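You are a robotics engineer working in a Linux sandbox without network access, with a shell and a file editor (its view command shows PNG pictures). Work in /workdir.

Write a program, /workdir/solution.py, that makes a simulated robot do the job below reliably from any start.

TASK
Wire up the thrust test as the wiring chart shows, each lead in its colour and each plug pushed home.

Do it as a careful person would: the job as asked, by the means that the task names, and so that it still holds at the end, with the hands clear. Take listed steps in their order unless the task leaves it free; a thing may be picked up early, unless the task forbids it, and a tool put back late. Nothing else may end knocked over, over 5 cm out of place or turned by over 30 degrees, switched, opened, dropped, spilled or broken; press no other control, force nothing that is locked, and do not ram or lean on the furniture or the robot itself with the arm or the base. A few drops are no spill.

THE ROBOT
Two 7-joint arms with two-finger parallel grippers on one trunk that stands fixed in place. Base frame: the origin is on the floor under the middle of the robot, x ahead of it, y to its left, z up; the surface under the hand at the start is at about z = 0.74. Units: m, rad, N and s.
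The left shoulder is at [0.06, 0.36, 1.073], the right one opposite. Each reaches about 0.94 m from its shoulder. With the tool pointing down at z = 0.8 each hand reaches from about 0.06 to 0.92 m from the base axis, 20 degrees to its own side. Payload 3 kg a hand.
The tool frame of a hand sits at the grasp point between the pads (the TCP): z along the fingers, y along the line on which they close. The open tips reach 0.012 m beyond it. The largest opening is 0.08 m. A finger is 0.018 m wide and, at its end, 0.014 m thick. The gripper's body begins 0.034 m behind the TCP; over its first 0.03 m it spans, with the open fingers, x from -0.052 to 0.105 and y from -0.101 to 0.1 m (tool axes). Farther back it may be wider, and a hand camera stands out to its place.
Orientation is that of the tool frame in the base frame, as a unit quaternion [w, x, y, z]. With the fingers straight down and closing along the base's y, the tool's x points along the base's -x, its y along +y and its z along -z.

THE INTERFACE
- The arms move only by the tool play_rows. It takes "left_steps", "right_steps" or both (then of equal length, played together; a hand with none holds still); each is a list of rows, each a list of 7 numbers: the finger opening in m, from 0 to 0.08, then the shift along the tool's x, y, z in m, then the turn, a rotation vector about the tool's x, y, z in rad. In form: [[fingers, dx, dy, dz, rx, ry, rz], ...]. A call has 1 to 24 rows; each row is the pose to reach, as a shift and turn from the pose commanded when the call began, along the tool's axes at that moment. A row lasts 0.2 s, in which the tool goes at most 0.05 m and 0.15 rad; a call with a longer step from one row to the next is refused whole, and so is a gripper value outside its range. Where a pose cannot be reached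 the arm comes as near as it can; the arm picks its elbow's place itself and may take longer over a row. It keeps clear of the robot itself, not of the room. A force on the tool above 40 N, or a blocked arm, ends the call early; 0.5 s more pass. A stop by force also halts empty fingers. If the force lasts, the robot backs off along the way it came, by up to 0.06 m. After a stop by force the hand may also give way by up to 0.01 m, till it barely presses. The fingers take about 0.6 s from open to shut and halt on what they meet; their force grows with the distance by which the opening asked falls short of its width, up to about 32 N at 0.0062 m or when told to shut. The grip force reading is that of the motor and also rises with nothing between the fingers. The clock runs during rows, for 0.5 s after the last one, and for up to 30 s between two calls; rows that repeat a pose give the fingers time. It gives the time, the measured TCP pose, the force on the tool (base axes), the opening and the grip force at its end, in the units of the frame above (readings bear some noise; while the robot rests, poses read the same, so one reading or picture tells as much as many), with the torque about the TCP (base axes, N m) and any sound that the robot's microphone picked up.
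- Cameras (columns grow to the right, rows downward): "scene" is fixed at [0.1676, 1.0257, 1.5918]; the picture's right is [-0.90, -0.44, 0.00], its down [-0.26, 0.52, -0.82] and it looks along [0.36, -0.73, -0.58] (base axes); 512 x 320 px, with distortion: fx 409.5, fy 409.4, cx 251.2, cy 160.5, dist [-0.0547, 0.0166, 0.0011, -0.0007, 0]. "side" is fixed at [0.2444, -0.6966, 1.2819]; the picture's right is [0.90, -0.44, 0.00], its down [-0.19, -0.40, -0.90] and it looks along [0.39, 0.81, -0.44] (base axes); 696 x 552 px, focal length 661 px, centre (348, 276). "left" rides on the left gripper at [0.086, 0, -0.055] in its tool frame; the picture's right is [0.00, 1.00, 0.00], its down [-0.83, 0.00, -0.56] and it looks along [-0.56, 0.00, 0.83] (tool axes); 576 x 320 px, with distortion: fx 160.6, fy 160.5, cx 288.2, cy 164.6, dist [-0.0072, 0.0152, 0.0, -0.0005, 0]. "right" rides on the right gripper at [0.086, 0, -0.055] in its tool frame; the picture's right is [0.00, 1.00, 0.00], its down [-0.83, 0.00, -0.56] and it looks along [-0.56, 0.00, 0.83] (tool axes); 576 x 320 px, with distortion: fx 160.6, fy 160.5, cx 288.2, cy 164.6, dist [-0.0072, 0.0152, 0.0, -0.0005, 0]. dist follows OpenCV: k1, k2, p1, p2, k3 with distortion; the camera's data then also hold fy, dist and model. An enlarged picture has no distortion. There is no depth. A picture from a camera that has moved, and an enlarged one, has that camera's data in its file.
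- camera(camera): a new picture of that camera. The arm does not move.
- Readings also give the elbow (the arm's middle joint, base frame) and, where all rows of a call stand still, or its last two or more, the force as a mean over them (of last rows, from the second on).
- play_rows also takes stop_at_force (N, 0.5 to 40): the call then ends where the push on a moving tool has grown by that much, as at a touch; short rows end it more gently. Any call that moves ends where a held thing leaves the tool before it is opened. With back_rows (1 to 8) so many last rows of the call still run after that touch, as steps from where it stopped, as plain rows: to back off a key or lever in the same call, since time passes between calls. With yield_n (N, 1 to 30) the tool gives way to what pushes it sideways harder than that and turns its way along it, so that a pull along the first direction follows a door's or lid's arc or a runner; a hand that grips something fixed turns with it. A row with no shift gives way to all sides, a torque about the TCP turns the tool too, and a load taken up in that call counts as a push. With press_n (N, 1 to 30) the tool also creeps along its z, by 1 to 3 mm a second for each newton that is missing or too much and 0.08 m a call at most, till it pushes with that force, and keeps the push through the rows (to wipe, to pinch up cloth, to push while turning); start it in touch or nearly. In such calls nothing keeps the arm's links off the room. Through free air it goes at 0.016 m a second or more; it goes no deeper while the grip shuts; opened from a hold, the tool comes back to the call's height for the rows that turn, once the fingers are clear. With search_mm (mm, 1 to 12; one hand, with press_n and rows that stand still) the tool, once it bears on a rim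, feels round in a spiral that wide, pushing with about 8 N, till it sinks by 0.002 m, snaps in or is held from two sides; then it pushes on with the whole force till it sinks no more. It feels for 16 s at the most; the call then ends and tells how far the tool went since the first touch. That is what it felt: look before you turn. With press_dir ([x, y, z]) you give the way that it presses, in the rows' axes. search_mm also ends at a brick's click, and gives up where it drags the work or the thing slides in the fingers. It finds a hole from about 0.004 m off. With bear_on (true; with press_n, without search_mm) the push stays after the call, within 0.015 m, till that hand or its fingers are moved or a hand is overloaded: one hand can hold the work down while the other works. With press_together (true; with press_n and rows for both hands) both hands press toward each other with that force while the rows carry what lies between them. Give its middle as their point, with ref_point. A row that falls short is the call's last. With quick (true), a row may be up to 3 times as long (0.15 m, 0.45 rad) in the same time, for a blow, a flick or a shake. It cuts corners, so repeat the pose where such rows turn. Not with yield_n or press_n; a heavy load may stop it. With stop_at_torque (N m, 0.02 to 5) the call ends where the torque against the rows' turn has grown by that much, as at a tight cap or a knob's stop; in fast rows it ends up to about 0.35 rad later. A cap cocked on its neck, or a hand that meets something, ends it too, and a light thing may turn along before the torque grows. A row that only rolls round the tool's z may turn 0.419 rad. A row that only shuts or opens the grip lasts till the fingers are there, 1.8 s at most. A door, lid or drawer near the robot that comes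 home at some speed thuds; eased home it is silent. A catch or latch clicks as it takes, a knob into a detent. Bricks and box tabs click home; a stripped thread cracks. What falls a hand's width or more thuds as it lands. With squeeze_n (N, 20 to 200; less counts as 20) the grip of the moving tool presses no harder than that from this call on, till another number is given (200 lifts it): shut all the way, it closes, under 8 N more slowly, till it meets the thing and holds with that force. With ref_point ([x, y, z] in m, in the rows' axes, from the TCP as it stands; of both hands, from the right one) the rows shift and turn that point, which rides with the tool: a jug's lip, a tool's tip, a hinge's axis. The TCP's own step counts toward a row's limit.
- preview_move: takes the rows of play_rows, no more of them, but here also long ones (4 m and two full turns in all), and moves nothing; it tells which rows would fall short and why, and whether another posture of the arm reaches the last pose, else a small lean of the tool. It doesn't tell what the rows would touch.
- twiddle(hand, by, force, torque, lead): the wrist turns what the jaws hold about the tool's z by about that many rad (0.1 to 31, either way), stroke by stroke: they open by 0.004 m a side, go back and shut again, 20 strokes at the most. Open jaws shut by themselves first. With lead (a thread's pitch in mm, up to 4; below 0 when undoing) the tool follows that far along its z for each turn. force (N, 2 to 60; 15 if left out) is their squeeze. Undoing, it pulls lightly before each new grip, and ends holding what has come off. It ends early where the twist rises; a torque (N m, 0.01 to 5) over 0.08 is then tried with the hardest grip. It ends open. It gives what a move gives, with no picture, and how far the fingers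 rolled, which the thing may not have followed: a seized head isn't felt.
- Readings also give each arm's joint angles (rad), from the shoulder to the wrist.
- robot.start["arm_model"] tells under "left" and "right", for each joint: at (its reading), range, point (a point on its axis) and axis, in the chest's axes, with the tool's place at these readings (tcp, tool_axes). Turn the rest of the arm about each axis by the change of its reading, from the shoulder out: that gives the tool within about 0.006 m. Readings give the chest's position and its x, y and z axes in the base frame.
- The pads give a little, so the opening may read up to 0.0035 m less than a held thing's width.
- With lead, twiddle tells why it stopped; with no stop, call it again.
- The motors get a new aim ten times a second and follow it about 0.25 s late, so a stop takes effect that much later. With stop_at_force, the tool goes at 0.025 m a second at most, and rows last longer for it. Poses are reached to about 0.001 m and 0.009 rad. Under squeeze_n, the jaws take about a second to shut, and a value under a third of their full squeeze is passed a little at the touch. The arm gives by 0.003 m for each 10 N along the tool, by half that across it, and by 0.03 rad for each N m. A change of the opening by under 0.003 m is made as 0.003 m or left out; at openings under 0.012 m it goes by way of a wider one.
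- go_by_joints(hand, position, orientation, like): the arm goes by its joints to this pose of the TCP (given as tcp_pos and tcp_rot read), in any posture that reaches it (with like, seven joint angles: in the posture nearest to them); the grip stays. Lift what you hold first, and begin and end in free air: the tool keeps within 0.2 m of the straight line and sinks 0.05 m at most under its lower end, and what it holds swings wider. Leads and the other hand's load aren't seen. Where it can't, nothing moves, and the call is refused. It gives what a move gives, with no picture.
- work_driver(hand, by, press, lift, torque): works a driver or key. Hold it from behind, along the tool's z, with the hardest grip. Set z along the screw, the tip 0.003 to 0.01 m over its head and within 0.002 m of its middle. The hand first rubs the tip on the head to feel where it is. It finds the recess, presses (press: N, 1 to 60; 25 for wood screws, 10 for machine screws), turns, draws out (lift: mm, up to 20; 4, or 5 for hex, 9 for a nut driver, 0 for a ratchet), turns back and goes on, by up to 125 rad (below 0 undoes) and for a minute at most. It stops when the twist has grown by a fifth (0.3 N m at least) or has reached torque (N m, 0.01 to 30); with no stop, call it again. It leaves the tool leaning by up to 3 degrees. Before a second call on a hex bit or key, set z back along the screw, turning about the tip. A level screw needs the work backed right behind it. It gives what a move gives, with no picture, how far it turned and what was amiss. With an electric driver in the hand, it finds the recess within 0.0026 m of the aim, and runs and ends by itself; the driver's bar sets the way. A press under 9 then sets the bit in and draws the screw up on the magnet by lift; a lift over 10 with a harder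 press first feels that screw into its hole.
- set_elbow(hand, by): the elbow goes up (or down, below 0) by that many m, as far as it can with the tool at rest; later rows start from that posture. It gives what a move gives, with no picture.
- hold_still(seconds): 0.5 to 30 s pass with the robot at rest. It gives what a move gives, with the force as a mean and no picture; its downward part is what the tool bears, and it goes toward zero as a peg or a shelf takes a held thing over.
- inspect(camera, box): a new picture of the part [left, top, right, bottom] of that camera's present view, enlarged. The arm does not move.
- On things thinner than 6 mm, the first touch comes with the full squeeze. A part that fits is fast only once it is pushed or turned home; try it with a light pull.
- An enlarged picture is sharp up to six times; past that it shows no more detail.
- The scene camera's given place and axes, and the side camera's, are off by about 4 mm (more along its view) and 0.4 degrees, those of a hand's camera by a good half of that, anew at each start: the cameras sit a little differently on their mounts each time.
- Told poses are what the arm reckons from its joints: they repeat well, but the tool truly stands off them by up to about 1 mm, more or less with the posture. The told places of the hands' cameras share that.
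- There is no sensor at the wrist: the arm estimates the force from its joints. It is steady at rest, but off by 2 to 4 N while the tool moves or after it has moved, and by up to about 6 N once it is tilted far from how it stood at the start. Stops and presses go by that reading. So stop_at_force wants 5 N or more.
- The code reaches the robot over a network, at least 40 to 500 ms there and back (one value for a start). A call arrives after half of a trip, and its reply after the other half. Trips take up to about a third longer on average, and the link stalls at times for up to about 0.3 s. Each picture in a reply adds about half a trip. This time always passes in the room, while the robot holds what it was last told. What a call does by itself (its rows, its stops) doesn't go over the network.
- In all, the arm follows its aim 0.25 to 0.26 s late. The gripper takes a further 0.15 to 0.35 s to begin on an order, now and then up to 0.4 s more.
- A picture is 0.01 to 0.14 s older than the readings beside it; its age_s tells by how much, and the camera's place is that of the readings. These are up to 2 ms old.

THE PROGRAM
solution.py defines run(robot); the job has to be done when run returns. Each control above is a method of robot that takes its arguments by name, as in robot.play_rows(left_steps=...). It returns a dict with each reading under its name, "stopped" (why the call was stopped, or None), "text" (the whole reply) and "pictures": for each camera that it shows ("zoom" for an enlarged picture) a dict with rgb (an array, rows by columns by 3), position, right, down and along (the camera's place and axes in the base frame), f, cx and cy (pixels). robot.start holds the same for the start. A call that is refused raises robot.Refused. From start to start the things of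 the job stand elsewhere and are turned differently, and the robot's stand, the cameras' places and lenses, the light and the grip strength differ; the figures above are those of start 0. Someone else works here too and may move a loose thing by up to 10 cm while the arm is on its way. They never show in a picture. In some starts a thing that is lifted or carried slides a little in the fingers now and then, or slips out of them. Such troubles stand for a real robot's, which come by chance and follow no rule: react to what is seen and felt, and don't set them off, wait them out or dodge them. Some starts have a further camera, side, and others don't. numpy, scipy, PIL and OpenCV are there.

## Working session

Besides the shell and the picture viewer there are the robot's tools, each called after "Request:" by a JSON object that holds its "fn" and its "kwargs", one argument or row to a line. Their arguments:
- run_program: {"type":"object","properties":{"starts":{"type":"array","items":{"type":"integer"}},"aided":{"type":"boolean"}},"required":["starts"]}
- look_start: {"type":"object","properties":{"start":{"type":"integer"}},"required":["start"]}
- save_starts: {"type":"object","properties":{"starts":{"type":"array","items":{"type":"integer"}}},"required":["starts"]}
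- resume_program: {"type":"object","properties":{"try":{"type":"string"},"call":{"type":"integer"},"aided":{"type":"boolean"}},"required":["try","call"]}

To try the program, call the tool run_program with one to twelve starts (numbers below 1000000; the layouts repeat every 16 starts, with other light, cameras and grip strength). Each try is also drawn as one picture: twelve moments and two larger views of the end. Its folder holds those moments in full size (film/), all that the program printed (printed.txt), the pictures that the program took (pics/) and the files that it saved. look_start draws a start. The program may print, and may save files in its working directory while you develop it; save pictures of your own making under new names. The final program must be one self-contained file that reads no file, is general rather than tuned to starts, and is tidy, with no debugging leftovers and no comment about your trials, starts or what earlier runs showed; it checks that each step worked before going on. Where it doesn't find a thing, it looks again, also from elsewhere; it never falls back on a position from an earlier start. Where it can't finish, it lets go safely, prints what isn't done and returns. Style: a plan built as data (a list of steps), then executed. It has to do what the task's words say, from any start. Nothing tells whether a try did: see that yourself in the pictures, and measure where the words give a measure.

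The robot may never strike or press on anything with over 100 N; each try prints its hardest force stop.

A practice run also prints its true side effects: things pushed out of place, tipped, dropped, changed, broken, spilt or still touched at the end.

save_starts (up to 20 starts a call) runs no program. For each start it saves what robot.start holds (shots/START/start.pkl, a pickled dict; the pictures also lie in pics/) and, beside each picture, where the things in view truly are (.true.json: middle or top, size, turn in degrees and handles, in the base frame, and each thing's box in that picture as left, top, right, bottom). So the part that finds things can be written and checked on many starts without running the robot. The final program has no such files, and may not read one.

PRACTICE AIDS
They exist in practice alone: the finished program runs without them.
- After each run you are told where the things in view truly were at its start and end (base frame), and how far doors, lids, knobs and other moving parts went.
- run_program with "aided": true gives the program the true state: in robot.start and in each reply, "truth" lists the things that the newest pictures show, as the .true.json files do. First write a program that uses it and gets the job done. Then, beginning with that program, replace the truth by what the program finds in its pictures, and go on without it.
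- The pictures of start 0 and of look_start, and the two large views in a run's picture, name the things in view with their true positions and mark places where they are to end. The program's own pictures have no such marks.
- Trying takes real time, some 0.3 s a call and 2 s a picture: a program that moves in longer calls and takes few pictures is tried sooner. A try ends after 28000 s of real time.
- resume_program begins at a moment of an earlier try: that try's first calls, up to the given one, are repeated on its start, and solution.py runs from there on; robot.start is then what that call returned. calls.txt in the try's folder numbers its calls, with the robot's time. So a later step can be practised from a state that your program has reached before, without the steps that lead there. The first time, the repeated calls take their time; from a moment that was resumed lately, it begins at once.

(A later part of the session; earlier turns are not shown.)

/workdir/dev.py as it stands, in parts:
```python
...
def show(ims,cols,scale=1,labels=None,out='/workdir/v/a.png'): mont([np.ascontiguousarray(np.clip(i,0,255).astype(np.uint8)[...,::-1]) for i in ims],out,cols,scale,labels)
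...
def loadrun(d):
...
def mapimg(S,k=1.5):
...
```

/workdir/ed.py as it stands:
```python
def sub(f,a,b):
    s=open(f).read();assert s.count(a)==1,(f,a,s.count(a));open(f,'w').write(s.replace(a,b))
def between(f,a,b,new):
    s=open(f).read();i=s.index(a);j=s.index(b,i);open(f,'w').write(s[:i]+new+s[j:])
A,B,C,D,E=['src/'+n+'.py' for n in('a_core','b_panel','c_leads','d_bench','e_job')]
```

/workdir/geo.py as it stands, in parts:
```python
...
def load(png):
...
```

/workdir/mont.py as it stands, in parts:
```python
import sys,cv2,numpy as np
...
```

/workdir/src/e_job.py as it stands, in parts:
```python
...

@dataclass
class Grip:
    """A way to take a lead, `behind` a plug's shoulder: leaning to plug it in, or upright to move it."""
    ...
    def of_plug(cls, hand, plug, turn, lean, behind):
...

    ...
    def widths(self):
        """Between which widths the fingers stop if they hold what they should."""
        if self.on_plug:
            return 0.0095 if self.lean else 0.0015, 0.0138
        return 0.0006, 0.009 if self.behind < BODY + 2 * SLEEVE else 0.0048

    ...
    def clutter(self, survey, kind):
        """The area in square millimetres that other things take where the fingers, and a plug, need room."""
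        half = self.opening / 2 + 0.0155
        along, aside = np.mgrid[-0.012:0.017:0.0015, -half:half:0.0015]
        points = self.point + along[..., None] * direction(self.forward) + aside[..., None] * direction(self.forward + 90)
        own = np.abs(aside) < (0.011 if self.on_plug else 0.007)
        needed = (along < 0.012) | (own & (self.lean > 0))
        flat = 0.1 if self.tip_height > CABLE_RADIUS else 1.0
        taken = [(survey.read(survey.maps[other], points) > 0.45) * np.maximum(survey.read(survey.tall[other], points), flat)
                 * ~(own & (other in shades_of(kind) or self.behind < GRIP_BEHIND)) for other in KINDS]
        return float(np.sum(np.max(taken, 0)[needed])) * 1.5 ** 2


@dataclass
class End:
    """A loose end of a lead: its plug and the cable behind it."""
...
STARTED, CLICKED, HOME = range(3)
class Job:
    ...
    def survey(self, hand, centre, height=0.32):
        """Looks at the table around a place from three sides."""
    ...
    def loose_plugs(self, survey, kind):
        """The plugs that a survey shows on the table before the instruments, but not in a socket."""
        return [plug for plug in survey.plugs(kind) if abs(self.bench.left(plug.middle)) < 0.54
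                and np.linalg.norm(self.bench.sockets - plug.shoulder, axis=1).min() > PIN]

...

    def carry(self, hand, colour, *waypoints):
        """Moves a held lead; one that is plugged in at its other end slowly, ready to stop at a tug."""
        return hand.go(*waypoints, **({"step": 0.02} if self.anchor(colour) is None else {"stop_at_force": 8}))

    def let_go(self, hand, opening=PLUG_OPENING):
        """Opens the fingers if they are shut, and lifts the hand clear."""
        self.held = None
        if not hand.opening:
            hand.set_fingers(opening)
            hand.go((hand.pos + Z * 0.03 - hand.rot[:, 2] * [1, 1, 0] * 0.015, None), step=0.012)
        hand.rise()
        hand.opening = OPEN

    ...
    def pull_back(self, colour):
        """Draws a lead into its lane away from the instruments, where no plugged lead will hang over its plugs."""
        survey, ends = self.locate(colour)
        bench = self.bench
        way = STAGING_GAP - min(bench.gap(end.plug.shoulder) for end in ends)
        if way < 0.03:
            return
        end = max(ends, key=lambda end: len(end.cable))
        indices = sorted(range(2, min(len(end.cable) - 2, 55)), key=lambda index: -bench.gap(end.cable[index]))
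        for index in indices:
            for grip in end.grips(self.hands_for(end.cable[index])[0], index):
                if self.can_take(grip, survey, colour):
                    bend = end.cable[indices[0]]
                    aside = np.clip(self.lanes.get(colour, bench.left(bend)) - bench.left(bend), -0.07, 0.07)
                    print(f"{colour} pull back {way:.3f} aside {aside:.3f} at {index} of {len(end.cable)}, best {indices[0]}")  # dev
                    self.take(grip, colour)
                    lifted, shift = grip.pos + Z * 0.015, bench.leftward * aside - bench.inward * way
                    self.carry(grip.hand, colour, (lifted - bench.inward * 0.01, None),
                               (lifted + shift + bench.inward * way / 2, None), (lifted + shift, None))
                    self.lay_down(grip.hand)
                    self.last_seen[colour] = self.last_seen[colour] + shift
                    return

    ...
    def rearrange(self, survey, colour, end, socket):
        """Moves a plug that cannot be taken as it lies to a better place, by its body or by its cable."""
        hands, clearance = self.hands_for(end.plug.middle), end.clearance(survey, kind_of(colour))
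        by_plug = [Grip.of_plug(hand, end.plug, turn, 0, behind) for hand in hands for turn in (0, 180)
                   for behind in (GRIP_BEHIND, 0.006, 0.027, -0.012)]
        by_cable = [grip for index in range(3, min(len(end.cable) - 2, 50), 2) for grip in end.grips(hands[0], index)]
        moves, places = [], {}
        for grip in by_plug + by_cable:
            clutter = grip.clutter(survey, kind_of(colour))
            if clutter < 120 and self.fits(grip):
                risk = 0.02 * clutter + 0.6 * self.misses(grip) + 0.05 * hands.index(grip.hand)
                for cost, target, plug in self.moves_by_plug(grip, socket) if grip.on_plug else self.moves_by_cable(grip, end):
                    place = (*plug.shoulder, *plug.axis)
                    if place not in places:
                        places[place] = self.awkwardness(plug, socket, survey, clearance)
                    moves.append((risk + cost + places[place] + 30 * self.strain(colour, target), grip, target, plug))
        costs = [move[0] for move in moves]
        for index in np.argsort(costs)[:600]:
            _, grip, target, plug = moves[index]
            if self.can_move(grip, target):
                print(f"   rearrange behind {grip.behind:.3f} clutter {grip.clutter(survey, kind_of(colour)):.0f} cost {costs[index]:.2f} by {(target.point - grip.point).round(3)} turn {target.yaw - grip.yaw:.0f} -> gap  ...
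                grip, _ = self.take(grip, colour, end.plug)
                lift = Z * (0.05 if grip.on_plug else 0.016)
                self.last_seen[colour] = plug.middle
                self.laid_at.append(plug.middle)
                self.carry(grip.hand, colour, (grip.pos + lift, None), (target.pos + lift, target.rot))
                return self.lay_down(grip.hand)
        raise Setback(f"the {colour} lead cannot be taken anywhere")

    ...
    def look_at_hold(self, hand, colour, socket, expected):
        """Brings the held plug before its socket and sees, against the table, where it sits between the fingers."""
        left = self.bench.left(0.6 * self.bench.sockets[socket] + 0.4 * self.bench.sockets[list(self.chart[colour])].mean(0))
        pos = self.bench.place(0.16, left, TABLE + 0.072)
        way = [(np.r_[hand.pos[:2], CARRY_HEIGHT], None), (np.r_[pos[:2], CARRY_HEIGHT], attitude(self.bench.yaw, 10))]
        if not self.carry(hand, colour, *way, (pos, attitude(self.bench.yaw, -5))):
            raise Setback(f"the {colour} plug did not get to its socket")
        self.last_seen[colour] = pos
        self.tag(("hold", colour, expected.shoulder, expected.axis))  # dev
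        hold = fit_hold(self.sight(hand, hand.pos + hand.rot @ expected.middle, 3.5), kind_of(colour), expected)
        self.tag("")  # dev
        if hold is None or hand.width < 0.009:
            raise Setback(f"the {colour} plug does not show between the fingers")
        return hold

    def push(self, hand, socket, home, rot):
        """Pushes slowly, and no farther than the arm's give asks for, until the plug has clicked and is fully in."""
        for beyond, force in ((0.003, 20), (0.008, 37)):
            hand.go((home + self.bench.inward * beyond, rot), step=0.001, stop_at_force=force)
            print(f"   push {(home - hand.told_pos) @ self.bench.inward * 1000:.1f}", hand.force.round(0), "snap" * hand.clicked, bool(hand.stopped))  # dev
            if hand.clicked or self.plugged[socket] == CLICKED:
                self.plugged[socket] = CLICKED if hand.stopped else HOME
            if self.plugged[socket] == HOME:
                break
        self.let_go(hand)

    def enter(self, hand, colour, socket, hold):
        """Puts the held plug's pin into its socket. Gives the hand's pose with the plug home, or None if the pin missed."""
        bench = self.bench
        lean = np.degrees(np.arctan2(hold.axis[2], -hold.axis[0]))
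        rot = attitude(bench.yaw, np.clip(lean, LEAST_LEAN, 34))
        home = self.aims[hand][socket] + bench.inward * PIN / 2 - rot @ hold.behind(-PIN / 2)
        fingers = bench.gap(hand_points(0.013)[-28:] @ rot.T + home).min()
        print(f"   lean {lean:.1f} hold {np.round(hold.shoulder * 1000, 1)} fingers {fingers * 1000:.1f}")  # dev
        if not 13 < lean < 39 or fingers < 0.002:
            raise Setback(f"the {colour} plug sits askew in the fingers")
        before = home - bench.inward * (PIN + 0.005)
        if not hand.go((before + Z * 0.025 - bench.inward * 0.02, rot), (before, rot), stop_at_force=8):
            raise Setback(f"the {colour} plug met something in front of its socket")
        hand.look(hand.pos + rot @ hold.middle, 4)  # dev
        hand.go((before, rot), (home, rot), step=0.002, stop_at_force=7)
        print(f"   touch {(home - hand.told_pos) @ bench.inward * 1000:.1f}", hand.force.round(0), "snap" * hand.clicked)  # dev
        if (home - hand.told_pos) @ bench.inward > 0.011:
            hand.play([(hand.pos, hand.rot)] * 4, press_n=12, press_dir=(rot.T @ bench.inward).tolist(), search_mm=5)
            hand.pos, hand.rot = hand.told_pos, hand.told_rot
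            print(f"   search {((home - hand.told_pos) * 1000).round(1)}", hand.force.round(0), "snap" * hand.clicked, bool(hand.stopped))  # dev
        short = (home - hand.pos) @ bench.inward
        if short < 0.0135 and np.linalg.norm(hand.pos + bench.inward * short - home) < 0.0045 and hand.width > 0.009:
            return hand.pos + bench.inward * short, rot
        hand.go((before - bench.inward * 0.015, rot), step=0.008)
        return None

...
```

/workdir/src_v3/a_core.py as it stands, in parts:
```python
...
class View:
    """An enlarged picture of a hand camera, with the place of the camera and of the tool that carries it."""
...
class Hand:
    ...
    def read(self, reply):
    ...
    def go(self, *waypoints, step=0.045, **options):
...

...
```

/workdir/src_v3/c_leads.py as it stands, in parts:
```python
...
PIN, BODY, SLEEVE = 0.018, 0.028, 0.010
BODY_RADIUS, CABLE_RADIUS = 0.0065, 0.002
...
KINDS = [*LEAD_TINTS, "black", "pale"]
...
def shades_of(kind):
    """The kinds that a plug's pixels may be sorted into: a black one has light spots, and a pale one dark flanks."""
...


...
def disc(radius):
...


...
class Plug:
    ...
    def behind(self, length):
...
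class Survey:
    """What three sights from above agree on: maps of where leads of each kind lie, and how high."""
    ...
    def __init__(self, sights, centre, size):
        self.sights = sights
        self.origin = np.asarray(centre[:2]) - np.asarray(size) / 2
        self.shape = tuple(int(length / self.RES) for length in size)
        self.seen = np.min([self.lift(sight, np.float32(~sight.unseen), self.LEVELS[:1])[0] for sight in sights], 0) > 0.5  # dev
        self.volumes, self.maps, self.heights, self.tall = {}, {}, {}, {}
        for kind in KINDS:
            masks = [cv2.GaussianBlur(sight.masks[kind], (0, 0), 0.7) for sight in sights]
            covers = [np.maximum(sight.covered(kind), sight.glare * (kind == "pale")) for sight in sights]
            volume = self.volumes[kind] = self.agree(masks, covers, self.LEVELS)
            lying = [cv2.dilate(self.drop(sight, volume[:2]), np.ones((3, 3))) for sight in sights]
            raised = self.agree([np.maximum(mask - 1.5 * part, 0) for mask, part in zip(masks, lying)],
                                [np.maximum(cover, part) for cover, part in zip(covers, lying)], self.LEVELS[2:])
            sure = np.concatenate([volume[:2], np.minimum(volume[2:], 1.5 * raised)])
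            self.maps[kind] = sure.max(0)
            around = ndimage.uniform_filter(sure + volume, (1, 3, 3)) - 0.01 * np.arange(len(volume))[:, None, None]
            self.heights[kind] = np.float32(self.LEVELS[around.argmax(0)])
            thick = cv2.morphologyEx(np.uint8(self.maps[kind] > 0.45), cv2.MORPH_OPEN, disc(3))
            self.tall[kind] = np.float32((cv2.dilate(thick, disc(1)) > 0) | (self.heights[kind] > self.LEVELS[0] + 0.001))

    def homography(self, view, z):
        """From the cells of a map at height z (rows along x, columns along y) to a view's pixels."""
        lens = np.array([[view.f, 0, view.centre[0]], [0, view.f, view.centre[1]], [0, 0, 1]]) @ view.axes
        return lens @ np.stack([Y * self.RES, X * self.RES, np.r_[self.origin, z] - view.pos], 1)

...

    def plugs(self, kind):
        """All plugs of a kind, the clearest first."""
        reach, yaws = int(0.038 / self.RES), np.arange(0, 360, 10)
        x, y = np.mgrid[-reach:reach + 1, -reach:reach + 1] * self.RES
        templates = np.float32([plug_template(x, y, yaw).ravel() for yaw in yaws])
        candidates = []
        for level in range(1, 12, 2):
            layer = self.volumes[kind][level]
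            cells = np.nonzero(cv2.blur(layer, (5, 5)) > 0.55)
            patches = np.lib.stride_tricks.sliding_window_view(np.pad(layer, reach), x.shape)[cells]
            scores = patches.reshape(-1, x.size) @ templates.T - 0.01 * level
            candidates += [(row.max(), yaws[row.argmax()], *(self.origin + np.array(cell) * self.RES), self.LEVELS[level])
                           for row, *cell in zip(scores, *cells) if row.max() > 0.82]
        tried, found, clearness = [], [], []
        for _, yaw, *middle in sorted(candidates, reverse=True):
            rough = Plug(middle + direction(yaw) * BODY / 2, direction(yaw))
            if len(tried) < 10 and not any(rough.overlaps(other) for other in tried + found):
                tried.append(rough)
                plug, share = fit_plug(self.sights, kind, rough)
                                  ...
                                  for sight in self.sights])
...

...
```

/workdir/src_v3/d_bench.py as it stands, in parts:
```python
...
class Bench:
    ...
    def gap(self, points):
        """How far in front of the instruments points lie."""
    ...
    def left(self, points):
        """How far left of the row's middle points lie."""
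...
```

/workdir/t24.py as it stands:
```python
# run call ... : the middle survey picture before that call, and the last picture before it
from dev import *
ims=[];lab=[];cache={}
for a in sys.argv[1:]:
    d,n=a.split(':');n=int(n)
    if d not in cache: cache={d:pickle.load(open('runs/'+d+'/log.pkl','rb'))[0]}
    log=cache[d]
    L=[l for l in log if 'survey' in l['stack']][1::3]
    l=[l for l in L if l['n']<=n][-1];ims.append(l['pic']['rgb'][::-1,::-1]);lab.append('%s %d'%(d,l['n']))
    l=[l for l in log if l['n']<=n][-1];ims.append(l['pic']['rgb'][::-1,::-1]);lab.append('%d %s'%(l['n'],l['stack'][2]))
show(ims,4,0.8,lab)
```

```bash
cd /workdir && python3 t24.py 015_start13:341 015_start13:369 015_start15:180 015_start15:233 015_start10:449 015_start20:419 && python3 - <<'EOF'
import pickle,numpy as np
for d,ns in (('015_start13',(340,341,354,355)),('015_start15',(180,233)),('015_start10',(449,)),('015_start20',(419,429))):
    log,calls,_=pickle.load(open('runs/'+d+'/log.pkl','rb'))
    for c in calls:
        if c['n'] in ns:
            r=c['reply'];s='left' if 'left_steps' in c['args'] else 'right'
            print(d,c['n'],s,np.round(r[s+'_tcp_pos'],4),r[s+'_ft_force'],r[s+'_grip_width'],(r['stopped'] or '')[:150])
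EOF
```

```text
015_start13 340 left [0.6122 0.1775 0.8015] [-1.1, 1.7, -0.5] 0.0118 
015_start13 341 left [0.6129 0.1773 0.7574] [-0.2, 0.4, 4.0] 0.0118 
015_start13 354 left [0.6062 0.1673 0.8008] [-1.8, 0.1, 0.6] 0.0118 
015_start13 355 left [0.6065 0.1675 0.7582] [0.0, -0.5, 6.1] 0.0118 
015_start15 180 right [ 0.6002 -0.2193  0.7605] [-0.5, -1.1, 1.4] 0.0199 stopped in row 5 (right hand): the force on the tool changed by as much as was asked; the commanded pose now lies on the row's line, as far along as t
015_start15 233 right [ 0.6238 -0.2154  0.7574] [-0.5, -1.4, 0.9] 0.0124 
015_start10 449 right [0.5796 0.0984 0.7622] [1.3, 2.3, 0.9] 0.0203 stopped in row 5 (right hand): the force on the tool changed by as much as was asked; the commanded pose now lies on the row's line, as far along as t
015_start20 419 right [ 0.6716 -0.1062  0.7568] [0.5, 0.7, 2.7] 0.0151 stopped in row 5 (right hand): the force on the tool changed by as much as was asked; the commanded pose now lies on the row's line, as far along as t
015_start20 429 right [ 0.668  -0.1074  0.7587] [0.5, 1.3, 2.9] 0.0148 stopped in row 5 (right hand): the force on the tool changed by as much as was asked; the commanded pose now lies on the row's line, as far along as t
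```

View /workdir/v/a.png

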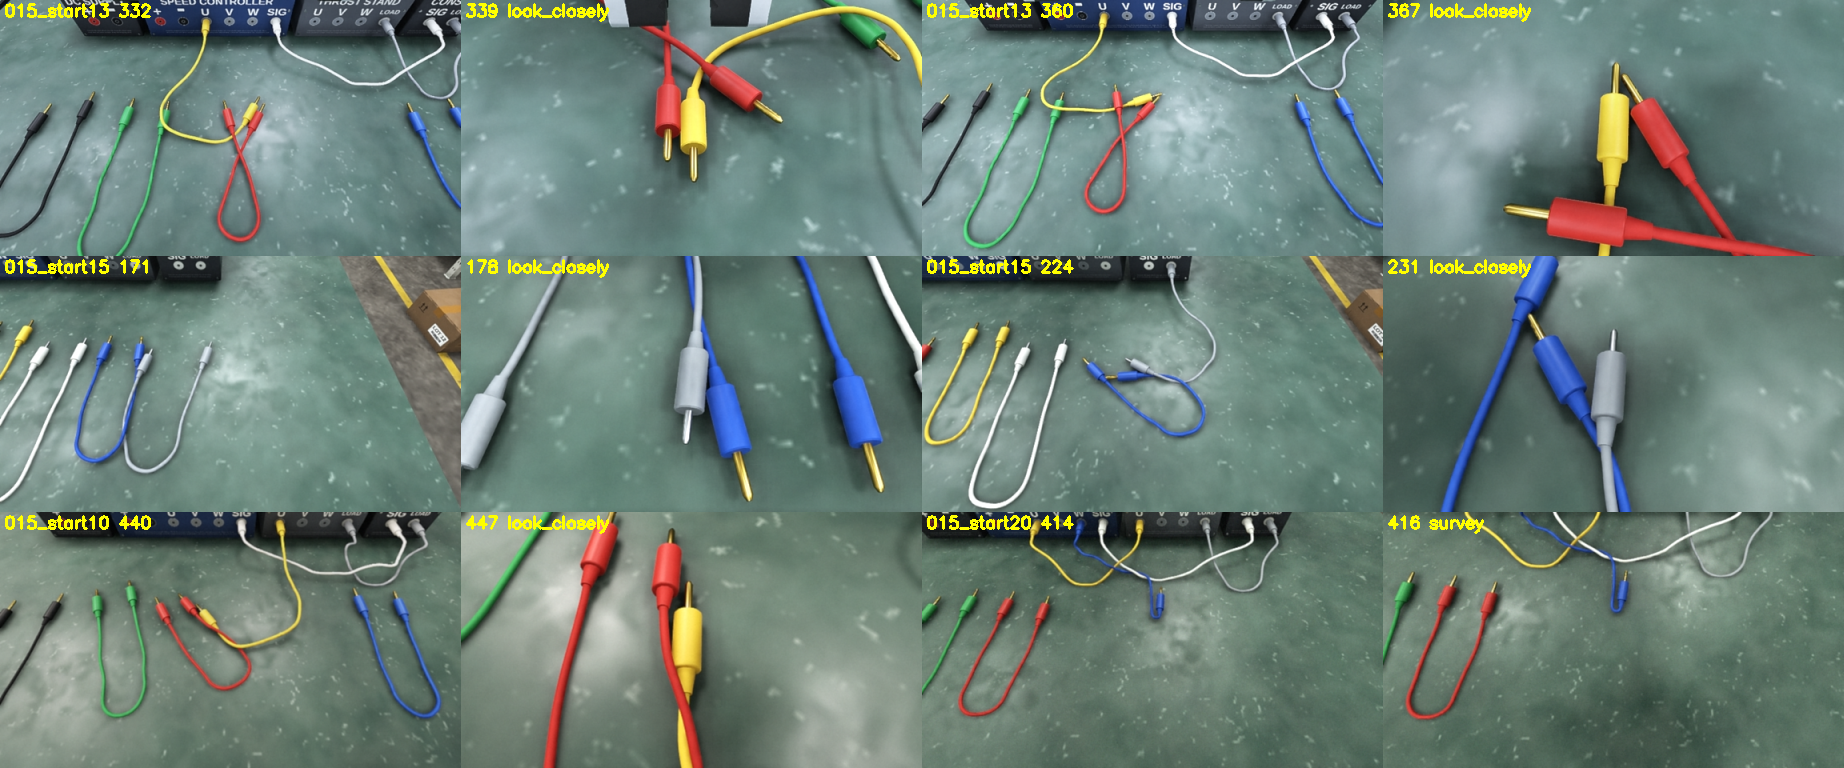

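```bash
cd /workdir && sed -n '/\[5[0-9][0-9] /p' runs/015_start18/notes.txt | cut -c1-170 | head -24; echo; sed -n '/white ->/,/yellow ->/p' runs/015_start10/notes.txt | grep -v "pale \[" | cut -c1-150 | head -40; python3 - <<'EOF'
import pickle,numpy as np
log,calls,_=pickle.load(open('runs/015_start18/log.pkl','rb'))
for c in calls:
    if 533<=c['n']<=542:
        r=c['reply'];s='left'
        print(c['n'],c['stack'][1:4],np.round(r[s+'_tcp_pos'],4),r[s+'_ft_force'],r[s+'_grip_width'],(r['stopped'] or '')[:350])
EOF
python3 t24.py 015_start18:536 015_start18:548 015_start18:690 015_start5:465
```

```text
[505 874s] red -> 2: gap 0.171 left 0.109 yaw -83 z 0.747 clutter 0.0
[510 881s]    close 0.74
[515 897s]    lean 25.0 hold [-16.1   0.   14.7] fingers 7.8
[518 906s]    touch 6.9 [ 1. -1.  0.] 
[519 908s]    push 3.4 [-18.   0.   4.]  False
[520 912s]    push -1.2 [-40.   1.   8.] snap False
[529 923s] green -> 10: gap 0.137 left 0.186 yaw -25 z 0.746 clutter 159.75
[529 923s]    rearrange behind -0.012 clutter 0 cost 0.26 by [-0.042 -0.249 -0.005] turn 39 -> gap 0.180 left -0.067 yaw 0
[534 930s]    close 0.61
[554 958s] green -> 10: gap 0.134 left 0.119 yaw -24 z 0.746 clutter 0.0
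[554 958s]    rearrange behind 0.017 clutter 0 cost 0.07 by [-0.047 -0.233 -0.006] turn 37 -> gap 0.180 left -0.107 yaw 0
[559 968s]    close 0.82
[573 993s] green -> 5: gap 0.206 left 0.077 yaw 57 z 0.745 clutter 0.0
[573 993s] green -> 10: gap 0.178 left -0.116 yaw -30 z 0.745 clutter 0.0
[579 1003s]    close 0.71
[584 1012s]    lean 23.2 hold [-15.7   0.   15.7] fingers 8.3
[587 1022s]    touch 7.3 [ 2.  3. -2.] 
[588 1025s]    push 2.5 [-16.  -1.   3.]  False
[589 1028s]    push -0.7 [-36.  -5.   7.] snap False
[598 1039s] green -> 5: gap 0.200 left 0.018 yaw 117 z 0.745 clutter 0.0

[270 411s] white -> 7: gap 0.151 left -0.129 yaw 48 z 0.747 clutter 0.0
[276 421s]    close 0.69
[281 432s]    lean 22.5 hold [-16.    0.   14.9] fingers 7.4
[284 442s]    touch 7.3 [ 1.  1. -1.] 
[285 444s]    push 5.8 [0. 1. 0.]  True
[286 447s]    push -0.7 [-23.   8.   5.] snap False
[314 480s] white -> 12: gap 0.092 left -0.300 yaw -60 z 0.751 clutter 78.75
[314 480s]    rearrange behind 0.154 clutter 0 cost 1.58 by [-0.017  0.036 -0.006] turn 0 -> gap 0.109 left -0.264 yaw -60
[329 504s] white -> 12: gap 0.111 left -0.264 yaw -69 z 0.751 clutter 123.75
[329 504s]    rearrange behind 0.066 clutter 0 cost 1.39 by [ 0.027  0.029 -0.021] turn -16 -> gap 0.097 left -0.232 yaw -84
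[344 527s] white -> 12: gap 0.097 left -0.246 yaw -75 z 0.749 clutter 114.75
[344 527s]    rearrange behind 0.130 clutter 0 cost 1.24 by [-0.002  0.095 -0.006] turn -14 -> gap 0.129 left -0.161 yaw -89
[359 555s] white -> 12: gap 0.118 left -0.159 yaw -78 z 0.749 clutter 0.0
[359 555s]    rearrange behind 0.098 clutter 0 cost 0.93 by [-0.116 -0.059 -0.006] turn 72 -> gap 0.164 left -0.128 yaw -6
[374 587s] white -> 12: gap 0.185 left -0.126 yaw -49 z 0.748 clutter 0.0
[374 587s]    rearrange behind 0.017 clutter 0 cost 0.09 by [ 0.079 -0.    -0.008] turn 75 -> gap 0.100 left -0.114 yaw 0
[379 595s]    close 0.61
[387 614s] Setback: the white lead is not plugged in yet.
[393 623s] white -> 12: gap 0.100 left -0.107 yaw 25 z 0.748 clutter 0.0
[398 628s]    close 0.59
[403 645s]    lean 22.0 hold [-15.8   0.   15.6] fingers 7.9
[406 654s]    touch 5.7 [6. 2. 0.] 
[407 657s]    push 3.5 [-14.   1.   4.]  False
[408 660s]    push -3.2 [-28.   2.   6.] snap False
[417 671s] yellow -> 8: gap 0.180 left -0.056 yaw -26 z 0.744 clutter 0.0
533 ['go', 'look_closely', 'take'] [0.6837 0.2769 0.851 ] [-1.2, -0.5, -0.3] 0.0118 
535 ['go', 'take', 'rearrange'] [0.685  0.2766 0.8009] [-1.0, -0.7, 1.6] 0.0118 
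536 ['go', 'take', 'rearrange'] [0.685  0.2758 0.7567] [0.0, -2.1, 0.2] 0.0118 
537 ['set_fingers', 'take', 'rearrange'] [0.685  0.2759 0.7567] [0.1, -2.1, 0.3] 0.0035 
538 ['go', 'carry', 'rearrange'] [0.6903 0.2339 0.802 ] [4.4, 2.9, -0.9] 0.0035 stopped in row 8 (left hand): the force on the tool passed its limit at 53 N (the readings are from after the stop); the commanded pose is now the measured one
539 ['go', 'lay_down', 'rearrange'] [0.6922 0.2331 0.7596] [0.0, 1.2, 4.0] 0.0032 
540 ['set_fingers', 'let_go', 'lay_down'] [0.6924 0.2333 0.7599] [-0.7, -0.4, 0.9] 0.0502 
541 ['go', 'let_go', 'lay_down'] [0.6904 0.2327 0.7865] [-1.6, -0.1, 0.4] 0.0506 
542 ['go', 'shift', 'rise'] [0.6899 0.2325 0.9289] [-2.2, -1.2, -1.1] 0.0506 
```

View /workdir/v/a.png

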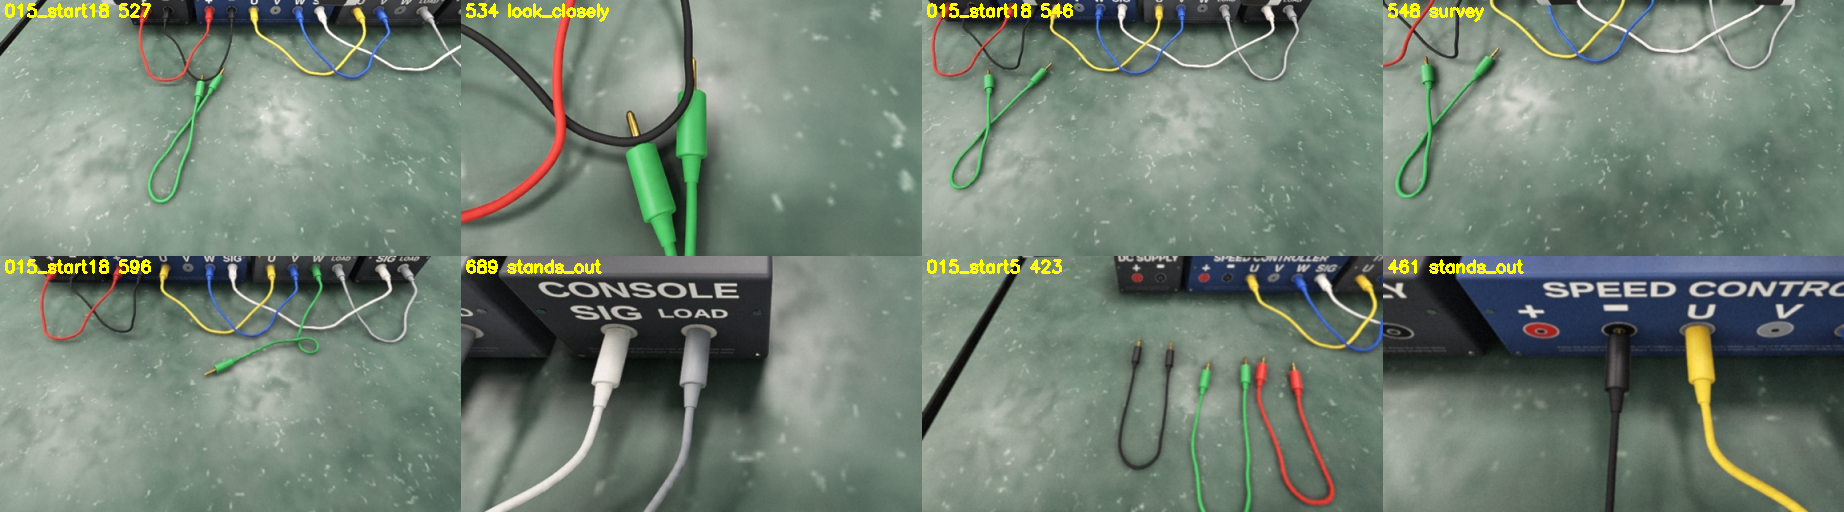

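```bash
cd /workdir && grep -h " lean " runs/01[35]_*/notes.txt | sed -E 's/.*lean ([-0-9.]+) hold \[ *([-0-9.]+) +([-0-9.]+) +([-0-9.]+) *\].*/\1 \2 \4/' | python3 -c "
import sys,numpy as np
a=np.loadtxt(sys.stdin);print(len(a));print(np.percentile(a,[0,1,5,25,50,75,95,99,100],axis=0).round(1))"
grep -h " touch " runs/01[35]_*/notes.txt | awk '{print $4}' | python3 -c "
import sys,numpy as np
a=np.loadtxt(sys.stdin);print(np.histogram(a,np.arange(0,24,2)))"; grep -h search runs/01[35]_*/notes.txt | wc -l
cat > t27.py <<'EOF'
from dev import *
# do leads move while nothing is held?
for d in sys.argv[1:]:
    log,calls,extra=pickle.load(open(d+'/log.pkl','rb'))
    low=[c['n'] for c in calls if min(c['reply'].get('left_tcp_pos',[0,0,1])[2],c['reply'].get('right_tcp_pos',[0,0,1])[2])<0.83]
    prev={}
    for l in log:
        for t in l['truth']:
            if t['name'].endswith('plug'): continue
            p=np.array(t['centre'])
            if t['name'] in prev:
                n0,p0=prev[t['name']]
                if np.linalg.norm(p-p0)>0.01 and not any(n0-3<=k<=l['n'] for k in low): print(d,t['name'],n0,l['n'],p0,p)
            prev[t['name']]=(l['n'],p)
    for c in calls:
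        s=c['reply'].get('stopped') or ''
        if 'left the' in s or 'slip' in s or 'leaves' in s: print(d,c['n'],s[:200])
print(sorted(prev))
EOF
python3 t27.py $(ls -d runs/01[35]_* | grep -v start24)
```

```text
266
[[ 17.6 -16.8  13.1]
 [ 19.  -16.4  13.8]
 [ 21.2 -16.1  14.6]
 [ 22.2 -15.9  15. ]
 [ 22.6 -15.7  15.4]
 [ 23.1 -15.5  15.8]
 [ 28.  -14.9  16.4]
 [ 30.8 -14.4  17. ]
 [ 38.8 -13.5  18.4]]
(array([ 0, 11, 87, 68, 24, 39, 25,  5,  7,  0,  0]), array([ 0,  2,  4,  6,  8, 10, 12, 14, 16, 18, 20, 22]))
59
['black lead', 'blue lead', 'green lead', 'red lead', 'white lead', 'yellow lead']
```

```bash
cd /workdir && cat > /tmp/e2.py <<'EOF'
from ed import *
between(E,'    def push(self, hand, socket, home, rot):','    def enter(self','''    def push(self, hand, socket, home, rot):
        """Pushes slowly, in stages that allow for the arm's give, and for one stage more once the plug has clicked."""
        for beyond, force in ((0.003, 20), (0.0055, 28), (0.008, 37)):
            last = self.plugged[socket] == HOME
            hand.go((home + self.bench.inward * beyond, rot), step=0.001, stop_at_force=force)
            print(f"   push {(home - hand.told_pos) @ self.bench.inward * 1000:.1f}", hand.force.round(0), "snap" * hand.clicked, bool(hand.stopped))  # dev
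            if last:
                break
            if hand.clicked or self.plugged[socket] == CLICKED:
                self.plugged[socket] = CLICKED if hand.stopped else HOME
        self.let_go(hand)

''')
between(E,'    def carry(self, hand, colour, *waypoints):','    def let_go(self','''    def carry(self, hand, *waypoints):
        """Moves a held lead; slowly and ready to stop at a tug once there is a plugged lead for it to hang on."""
        return hand.go(*waypoints, **({"stop_at_force": 8} if self.plugged else {"step": 0.02}))

''')
sub(E,'self.carry(grip.hand, colour, (lifted','self.carry(grip.hand, (lifted')
sub(E,'self.carry(grip.hand, colour, (grip.pos','self.carry(grip.hand, (grip.pos')
sub(E,'self.carry(hand, colour, *way','self.carry(hand, *way')
sub(E,'''        return 0.0006, 0.009 if self.behind < BODY + 2 * SLEEVE else 0.0048''','''        return -1.0 if self.lean else 0.0006, 0.009 if self.behind < BODY + 2 * SLEEVE else 0.0048''')
between(E,'''        own = np.abs(aside) < (0.011 if self.on_plug''','''@dataclass
class End''','''        own = np.abs(aside) < (0.011 if self.on_plug else 0.007)
        own_pin = (np.abs(aside) < 0.0045) & (along > self.behind - 0.003)
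        needed = (along < 0.012) | (own & (self.lean > 0))
        flat = 0.1 if self.tip_height > CABLE_RADIUS else 1.0
        taken = [(survey.read(survey.maps[other], points) > 0.45) * np.maximum(survey.read(survey.tall[other], points), flat)
                 * ~(own & (other in shades_of(kind))) for other in KINDS]
        return float(np.sum(np.max(taken + [survey.read(survey.pins, points)], 0)[needed & ~own_pin])) * 1.5 ** 2


''')
sub(C,'''            self.tall[kind] = np.float32((cv2.dilate(thick, disc(1)) > 0) | (self.heights[kind] > self.LEVELS[0] + 0.001))
''','''            self.tall[kind] = np.float32((cv2.dilate(thick, disc(1)) > 0) | (self.heights[kind] > self.LEVELS[0] + 0.001))
        self.plugs = {kind: self.find_plugs(kind) for kind in KINDS}
        self.pins = np.zeros(self.shape, np.float32)
        for plug in sum(self.plugs.values(), []):
            cv2.polylines(self.pins, [np.int32(np.round(self.cells([plug.shoulder, plug.behind(0.002 - PIN)])))], False, 1, 2)
''')
sub(C,'    def plugs(self, kind):','    def find_plugs(self, kind):')
sub(C,'''            cells = np.nonzero(cv2.blur(layer, (5, 5)) > 0.55)
''','''            filled = cv2.blur(layer, (5, 5))
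            cells = np.nonzero(filled > max(0.55, np.percentile(filled, 95)))
''')
sub(E,'survey.plugs(kind)','survey.plugs[kind]')
EOF
PYTHONPATH=. python3 /tmp/e2.py; cat dev.py; cat t21.py; grep -n "self.seen\|\.seen" src/*.py t2*.py | head
```

```text
import glob,pickle,json,sys,time
exec(''.join(open(f).read() for f in sorted(glob.glob('/workdir/src/[a-y]_*.py'))))
from mont import mont
np.set_printoptions(precision=4,suppress=True,linewidth=200)
def show(ims,cols,scale=1,labels=None,out='/workdir/v/a.png'): mont([np.ascontiguousarray(np.clip(i,0,255).astype(np.uint8)[...,::-1]) for i in ims],out,cols,scale,labels)
def loadview(png,err=np.zeros(3)):
    p=json.load(open(png[:-4]+'.json'));p['rgb']=cv2.imread(png)[...,::-1].copy();return View(p,err)
from types import SimpleNamespace as NS
DRAW=dict(red=(255,40,40),yellow=(255,230,0),green=(0,220,0),blue=(60,90,255),black=(150,60,200),pale=(255,255,255))
def loadrun(d):
    log,calls,extra=pickle.load(open(d+'/log.pkl','rb'));hands={}
    for l in log:
        if l['side'] not in hands and (l['tag']=='finger' or 'calibrate' in l['stack']):
            e=measure_mount(View(l['pic'],np.zeros(3)),l['width']);hands[l['side']]=(e,finger_white(View(l['pic'],e),l['width']))
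    B=Bench(np.array(extra['sockets']),extra['yaw'])
    def sight(l):
        e,w=hands[l['side']];return Sight(View(l['pic'],e),NS(width=l['width'],white=w),B)
    return log,calls,B,sight
def mapimg(S,k=1.5):
    im=sum(S.maps[c][...,None]*np.array(DRAW[c]) for c in KINDS)+(~S.seen)[...,None]*40
    return cv2.resize(np.clip(im,0,255).astype(np.uint8),None,fx=k,fy=k)
def drawlead(im,S,plugs,traces,k=1.5):
    q=lambda p:tuple(int(v) for v in (S.cells(p)+0.5)*k)
    for p in plugs: cv2.arrowedLine(im,q(p.behind(BODY)),q(p.behind(-PIN)),(0,255,255),1,tipLength=0.2)
    for t in traces:
        for p in t[::2]: cv2.circle(im,q(p),1 if p[2]<0.748 else 2,(0,0,0) if p[2]<0.748 else (255,128,0),-1)
def trueplugs(truth):
    return [(t['name'].split()[0],np.array(t['centre'])-direction(t['yaw']+90,90-t['tilt'])*(0.004 if t['size'][2]>0.054 else 0.002),t['yaw']+90,t['tilt']) for t in truth if t['name'].endswith('plug')]
# replays surveys of a run: how many true plugs are found, false ones, trace lengths
from dev import *
for d in sys.argv[1:]:
    log,calls,B,sight=loadrun(d)
    L=[l for l in log if 'survey' in l['stack']]
    T=[L[i:i+3] for i in range(0,len(L)-2,3)][:14]
    miss=[];false=[];n=0;lens={}
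    for t in T:
        v=View(t[1]['pic'],np.zeros(3));c=v.pos-0.32*(Z-0.45*B.inward)
        S=Survey([sight(l) for l in t],c,(0.4,0.48))
        TP=trueplugs(t[1]['truth'])
        for kind in KINDS:
            P=S.plugs(kind)
            for p in P:
                if B.gap(p.shoulder)>0.008: lens.setdefault(kind,[]).append(len(S.trace(kind,p,[q.behind(BODY+SLEEVE) for q in P if q is not p])))
            tp=[p for p in TP if kind_of(p[0])==kind]
            for p in tp:
                if abs(B.left(p[1])-B.left(c))<0.17 and abs(B.gap(p[1])-B.gap(c))<0.15 and p[1][2]<0.77:
                    n+=1
                    if not any(np.linalg.norm(q.middle-p[1])<0.006 for q in P): miss.append((t[1]['n'],p[0]))
            if kind not in('blue','pale'): false+=[(t[1]['n'],kind) for q in P if not any(np.linalg.norm(q.middle-p[1])<0.006 for p in tp)]
    print(d,n,'miss',miss,'false',false);print('  ',{k:sorted(v) for k,v in lens.items() if k in('pale','black')})
src/c_leads.py:281:        self.seen = np.min([self.lift(sight, np.float32(~sight.unseen), self.LEVELS[:1])[0] for sight in sights], 0) > 0.5  # dev
```

```bash
cd /workdir && cat > /tmp/e3.py <<'EOF'
from ed import *
sub(C,'''            filled = cv2.blur(layer, (5, 5))
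            cells = np.nonzero(filled > max(0.55, np.percentile(filled, 95)))
''','''            cells = np.nonzero(cv2.blur(layer, (5, 5)) > 0.55)
''')
sub('t21.py','S.plugs(kind)','S.plugs[kind]')
EOF
PYTHONPATH=. python3 /tmp/e3.py; grep -l "\.plugs(" *.py; cat > t28.py <<'EOF'
from dev import *
import resource
ims=[]
for a in sys.argv[1:]:
    d,n=a.split(':');n=int(n)
    log,calls,B,sight=loadrun('runs/'+d)
    L=[l for l in log if 'survey' in l['stack']]
    t=[L[i:i+3] for i in range(0,len(L)-2,3) if L[i+2]['n']<=n][-1]
    v=View(t[1]['pic'],np.zeros(3));c=v.pos-0.32*(Z-0.45*B.inward)
    t0=time.time();ss=[sight(l) for l in t];t1=time.time()
    S=Survey(ss,c,(0.4,0.48));t2=time.time()
    print(a,round(t1-t0,2),round(t2-t1,2),{k:len(v) for k,v in S.plugs.items()},max((cv2.blur(v[l],(5,5))>0.55).sum() for v in S.volumes.values() for l in range(1,12,2)))
    for k,P in S.plugs.items():
        for p in P:
            if B.gap(p.shoulder)>0.02:
                cl=[round(Grip.of_plug(None,p,0,le,b).clutter(S,k)) for le,b in((22,0.017),(0,0.017),(0,0.006),(0,0.027),(0,-0.012))]
                if max(cl)>0: print('   ',k,round(B.gap(p.shoulder),3),round(B.left(p.shoulder),3),cl)
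    im=mapimg(S,2);im[cv2.resize(S.pins,None,fx=2,fy=2)>0.5]=(255,0,255);ims.append(im[::-1,::-1])
show(ims,3,1)
print(resource.getrusage(resource.RUSAGE_SELF).ru_maxrss/1000)
EOF
python3 t28.py 015_start13:341 015_start13:369 015_start15:180 015_start15:233 015_start10:449 015_start18:536
```

```text
solution.py
t11.py
t12.py
t15.py
t16.py
t22.py
t7.py
015_start13:341 0.41 1.58 {'red': 2, 'yellow': 1, 'green': 1, 'blue': 0, 'black': 1, 'pale': 0} 592
    red 0.166 0.081 [148, 111, 25, 176, 0]
    red 0.172 0.031 [284, 246, 308, 151, 215]
    yellow 0.158 0.037 [283, 276, 177, 364, 33]
015_start13:369 0.38 1.58 {'red': 2, 'yellow': 1, 'green': 2, 'blue': 1, 'black': 0, 'pale': 0} 621
    red 0.156 0.085 [261, 171, 51, 166, 0]
    red 0.173 0.029 [214, 164, 331, 36, 209]
    yellow 0.16 0.03 [366, 321, 303, 171, 57]
    green 0.168 0.173 [252, 179, 243, 14, 65]
    blue 0.172 -0.2 [0, 0, 1, 0, 0]
015_start15:180 0.39 1.69 {'red': 0, 'yellow': 0, 'green': 0, 'blue': 2, 'black': 0, 'pale': 3} 660
    blue 0.163 -0.251 [228, 220, 96, 312, 0]
    pale 0.163 -0.158 [0, 0, 1, 0, 0]
    pale 0.181 -0.269 [184, 139, 294, 24, 242]
015_start15:233 0.39 1.79 {'red': 0, 'yellow': 1, 'green': 0, 'blue': 2, 'black': 0, 'pale': 3} 1414
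    yellow 0.129 -0.052 [196, 196, 72, 256, 0]
    blue 0.197 -0.207 [0, 0, 0, 45, 0]
    blue 0.216 -0.253 [221, 194, 36, 333, 6]
    pale 0.163 -0.159 [0, 0, 1, 0, 0]
    pale 0.191 -0.27 [313, 288, 235, 174, 4]
015_start10:449 0.41 1.73 {'red': 2, 'yellow': 1, 'green': 2, 'blue': 1, 'black': 0, 'pale': 0} 404
    red 0.154 0.087 [58, 58, 2, 145, 0]
    yellow 0.175 0.056 [144, 78, 111, 82, 282]
    green 0.15 0.227 [0, 0, 1, 0, 0]
015_start18:536 0.44 1.4 {'red': 0, 'yellow': 0, 'green': 3, 'blue': 0, 'black': 0, 'pale': 0} 561
    green 0.137 0.186 [195, 153, 40, 258, 0]
    green 0.149 0.216 [214, 189, 273, 83, 134]
    green 0.2 0.223 [81, 81, 2, 205, 38]
566.016
```

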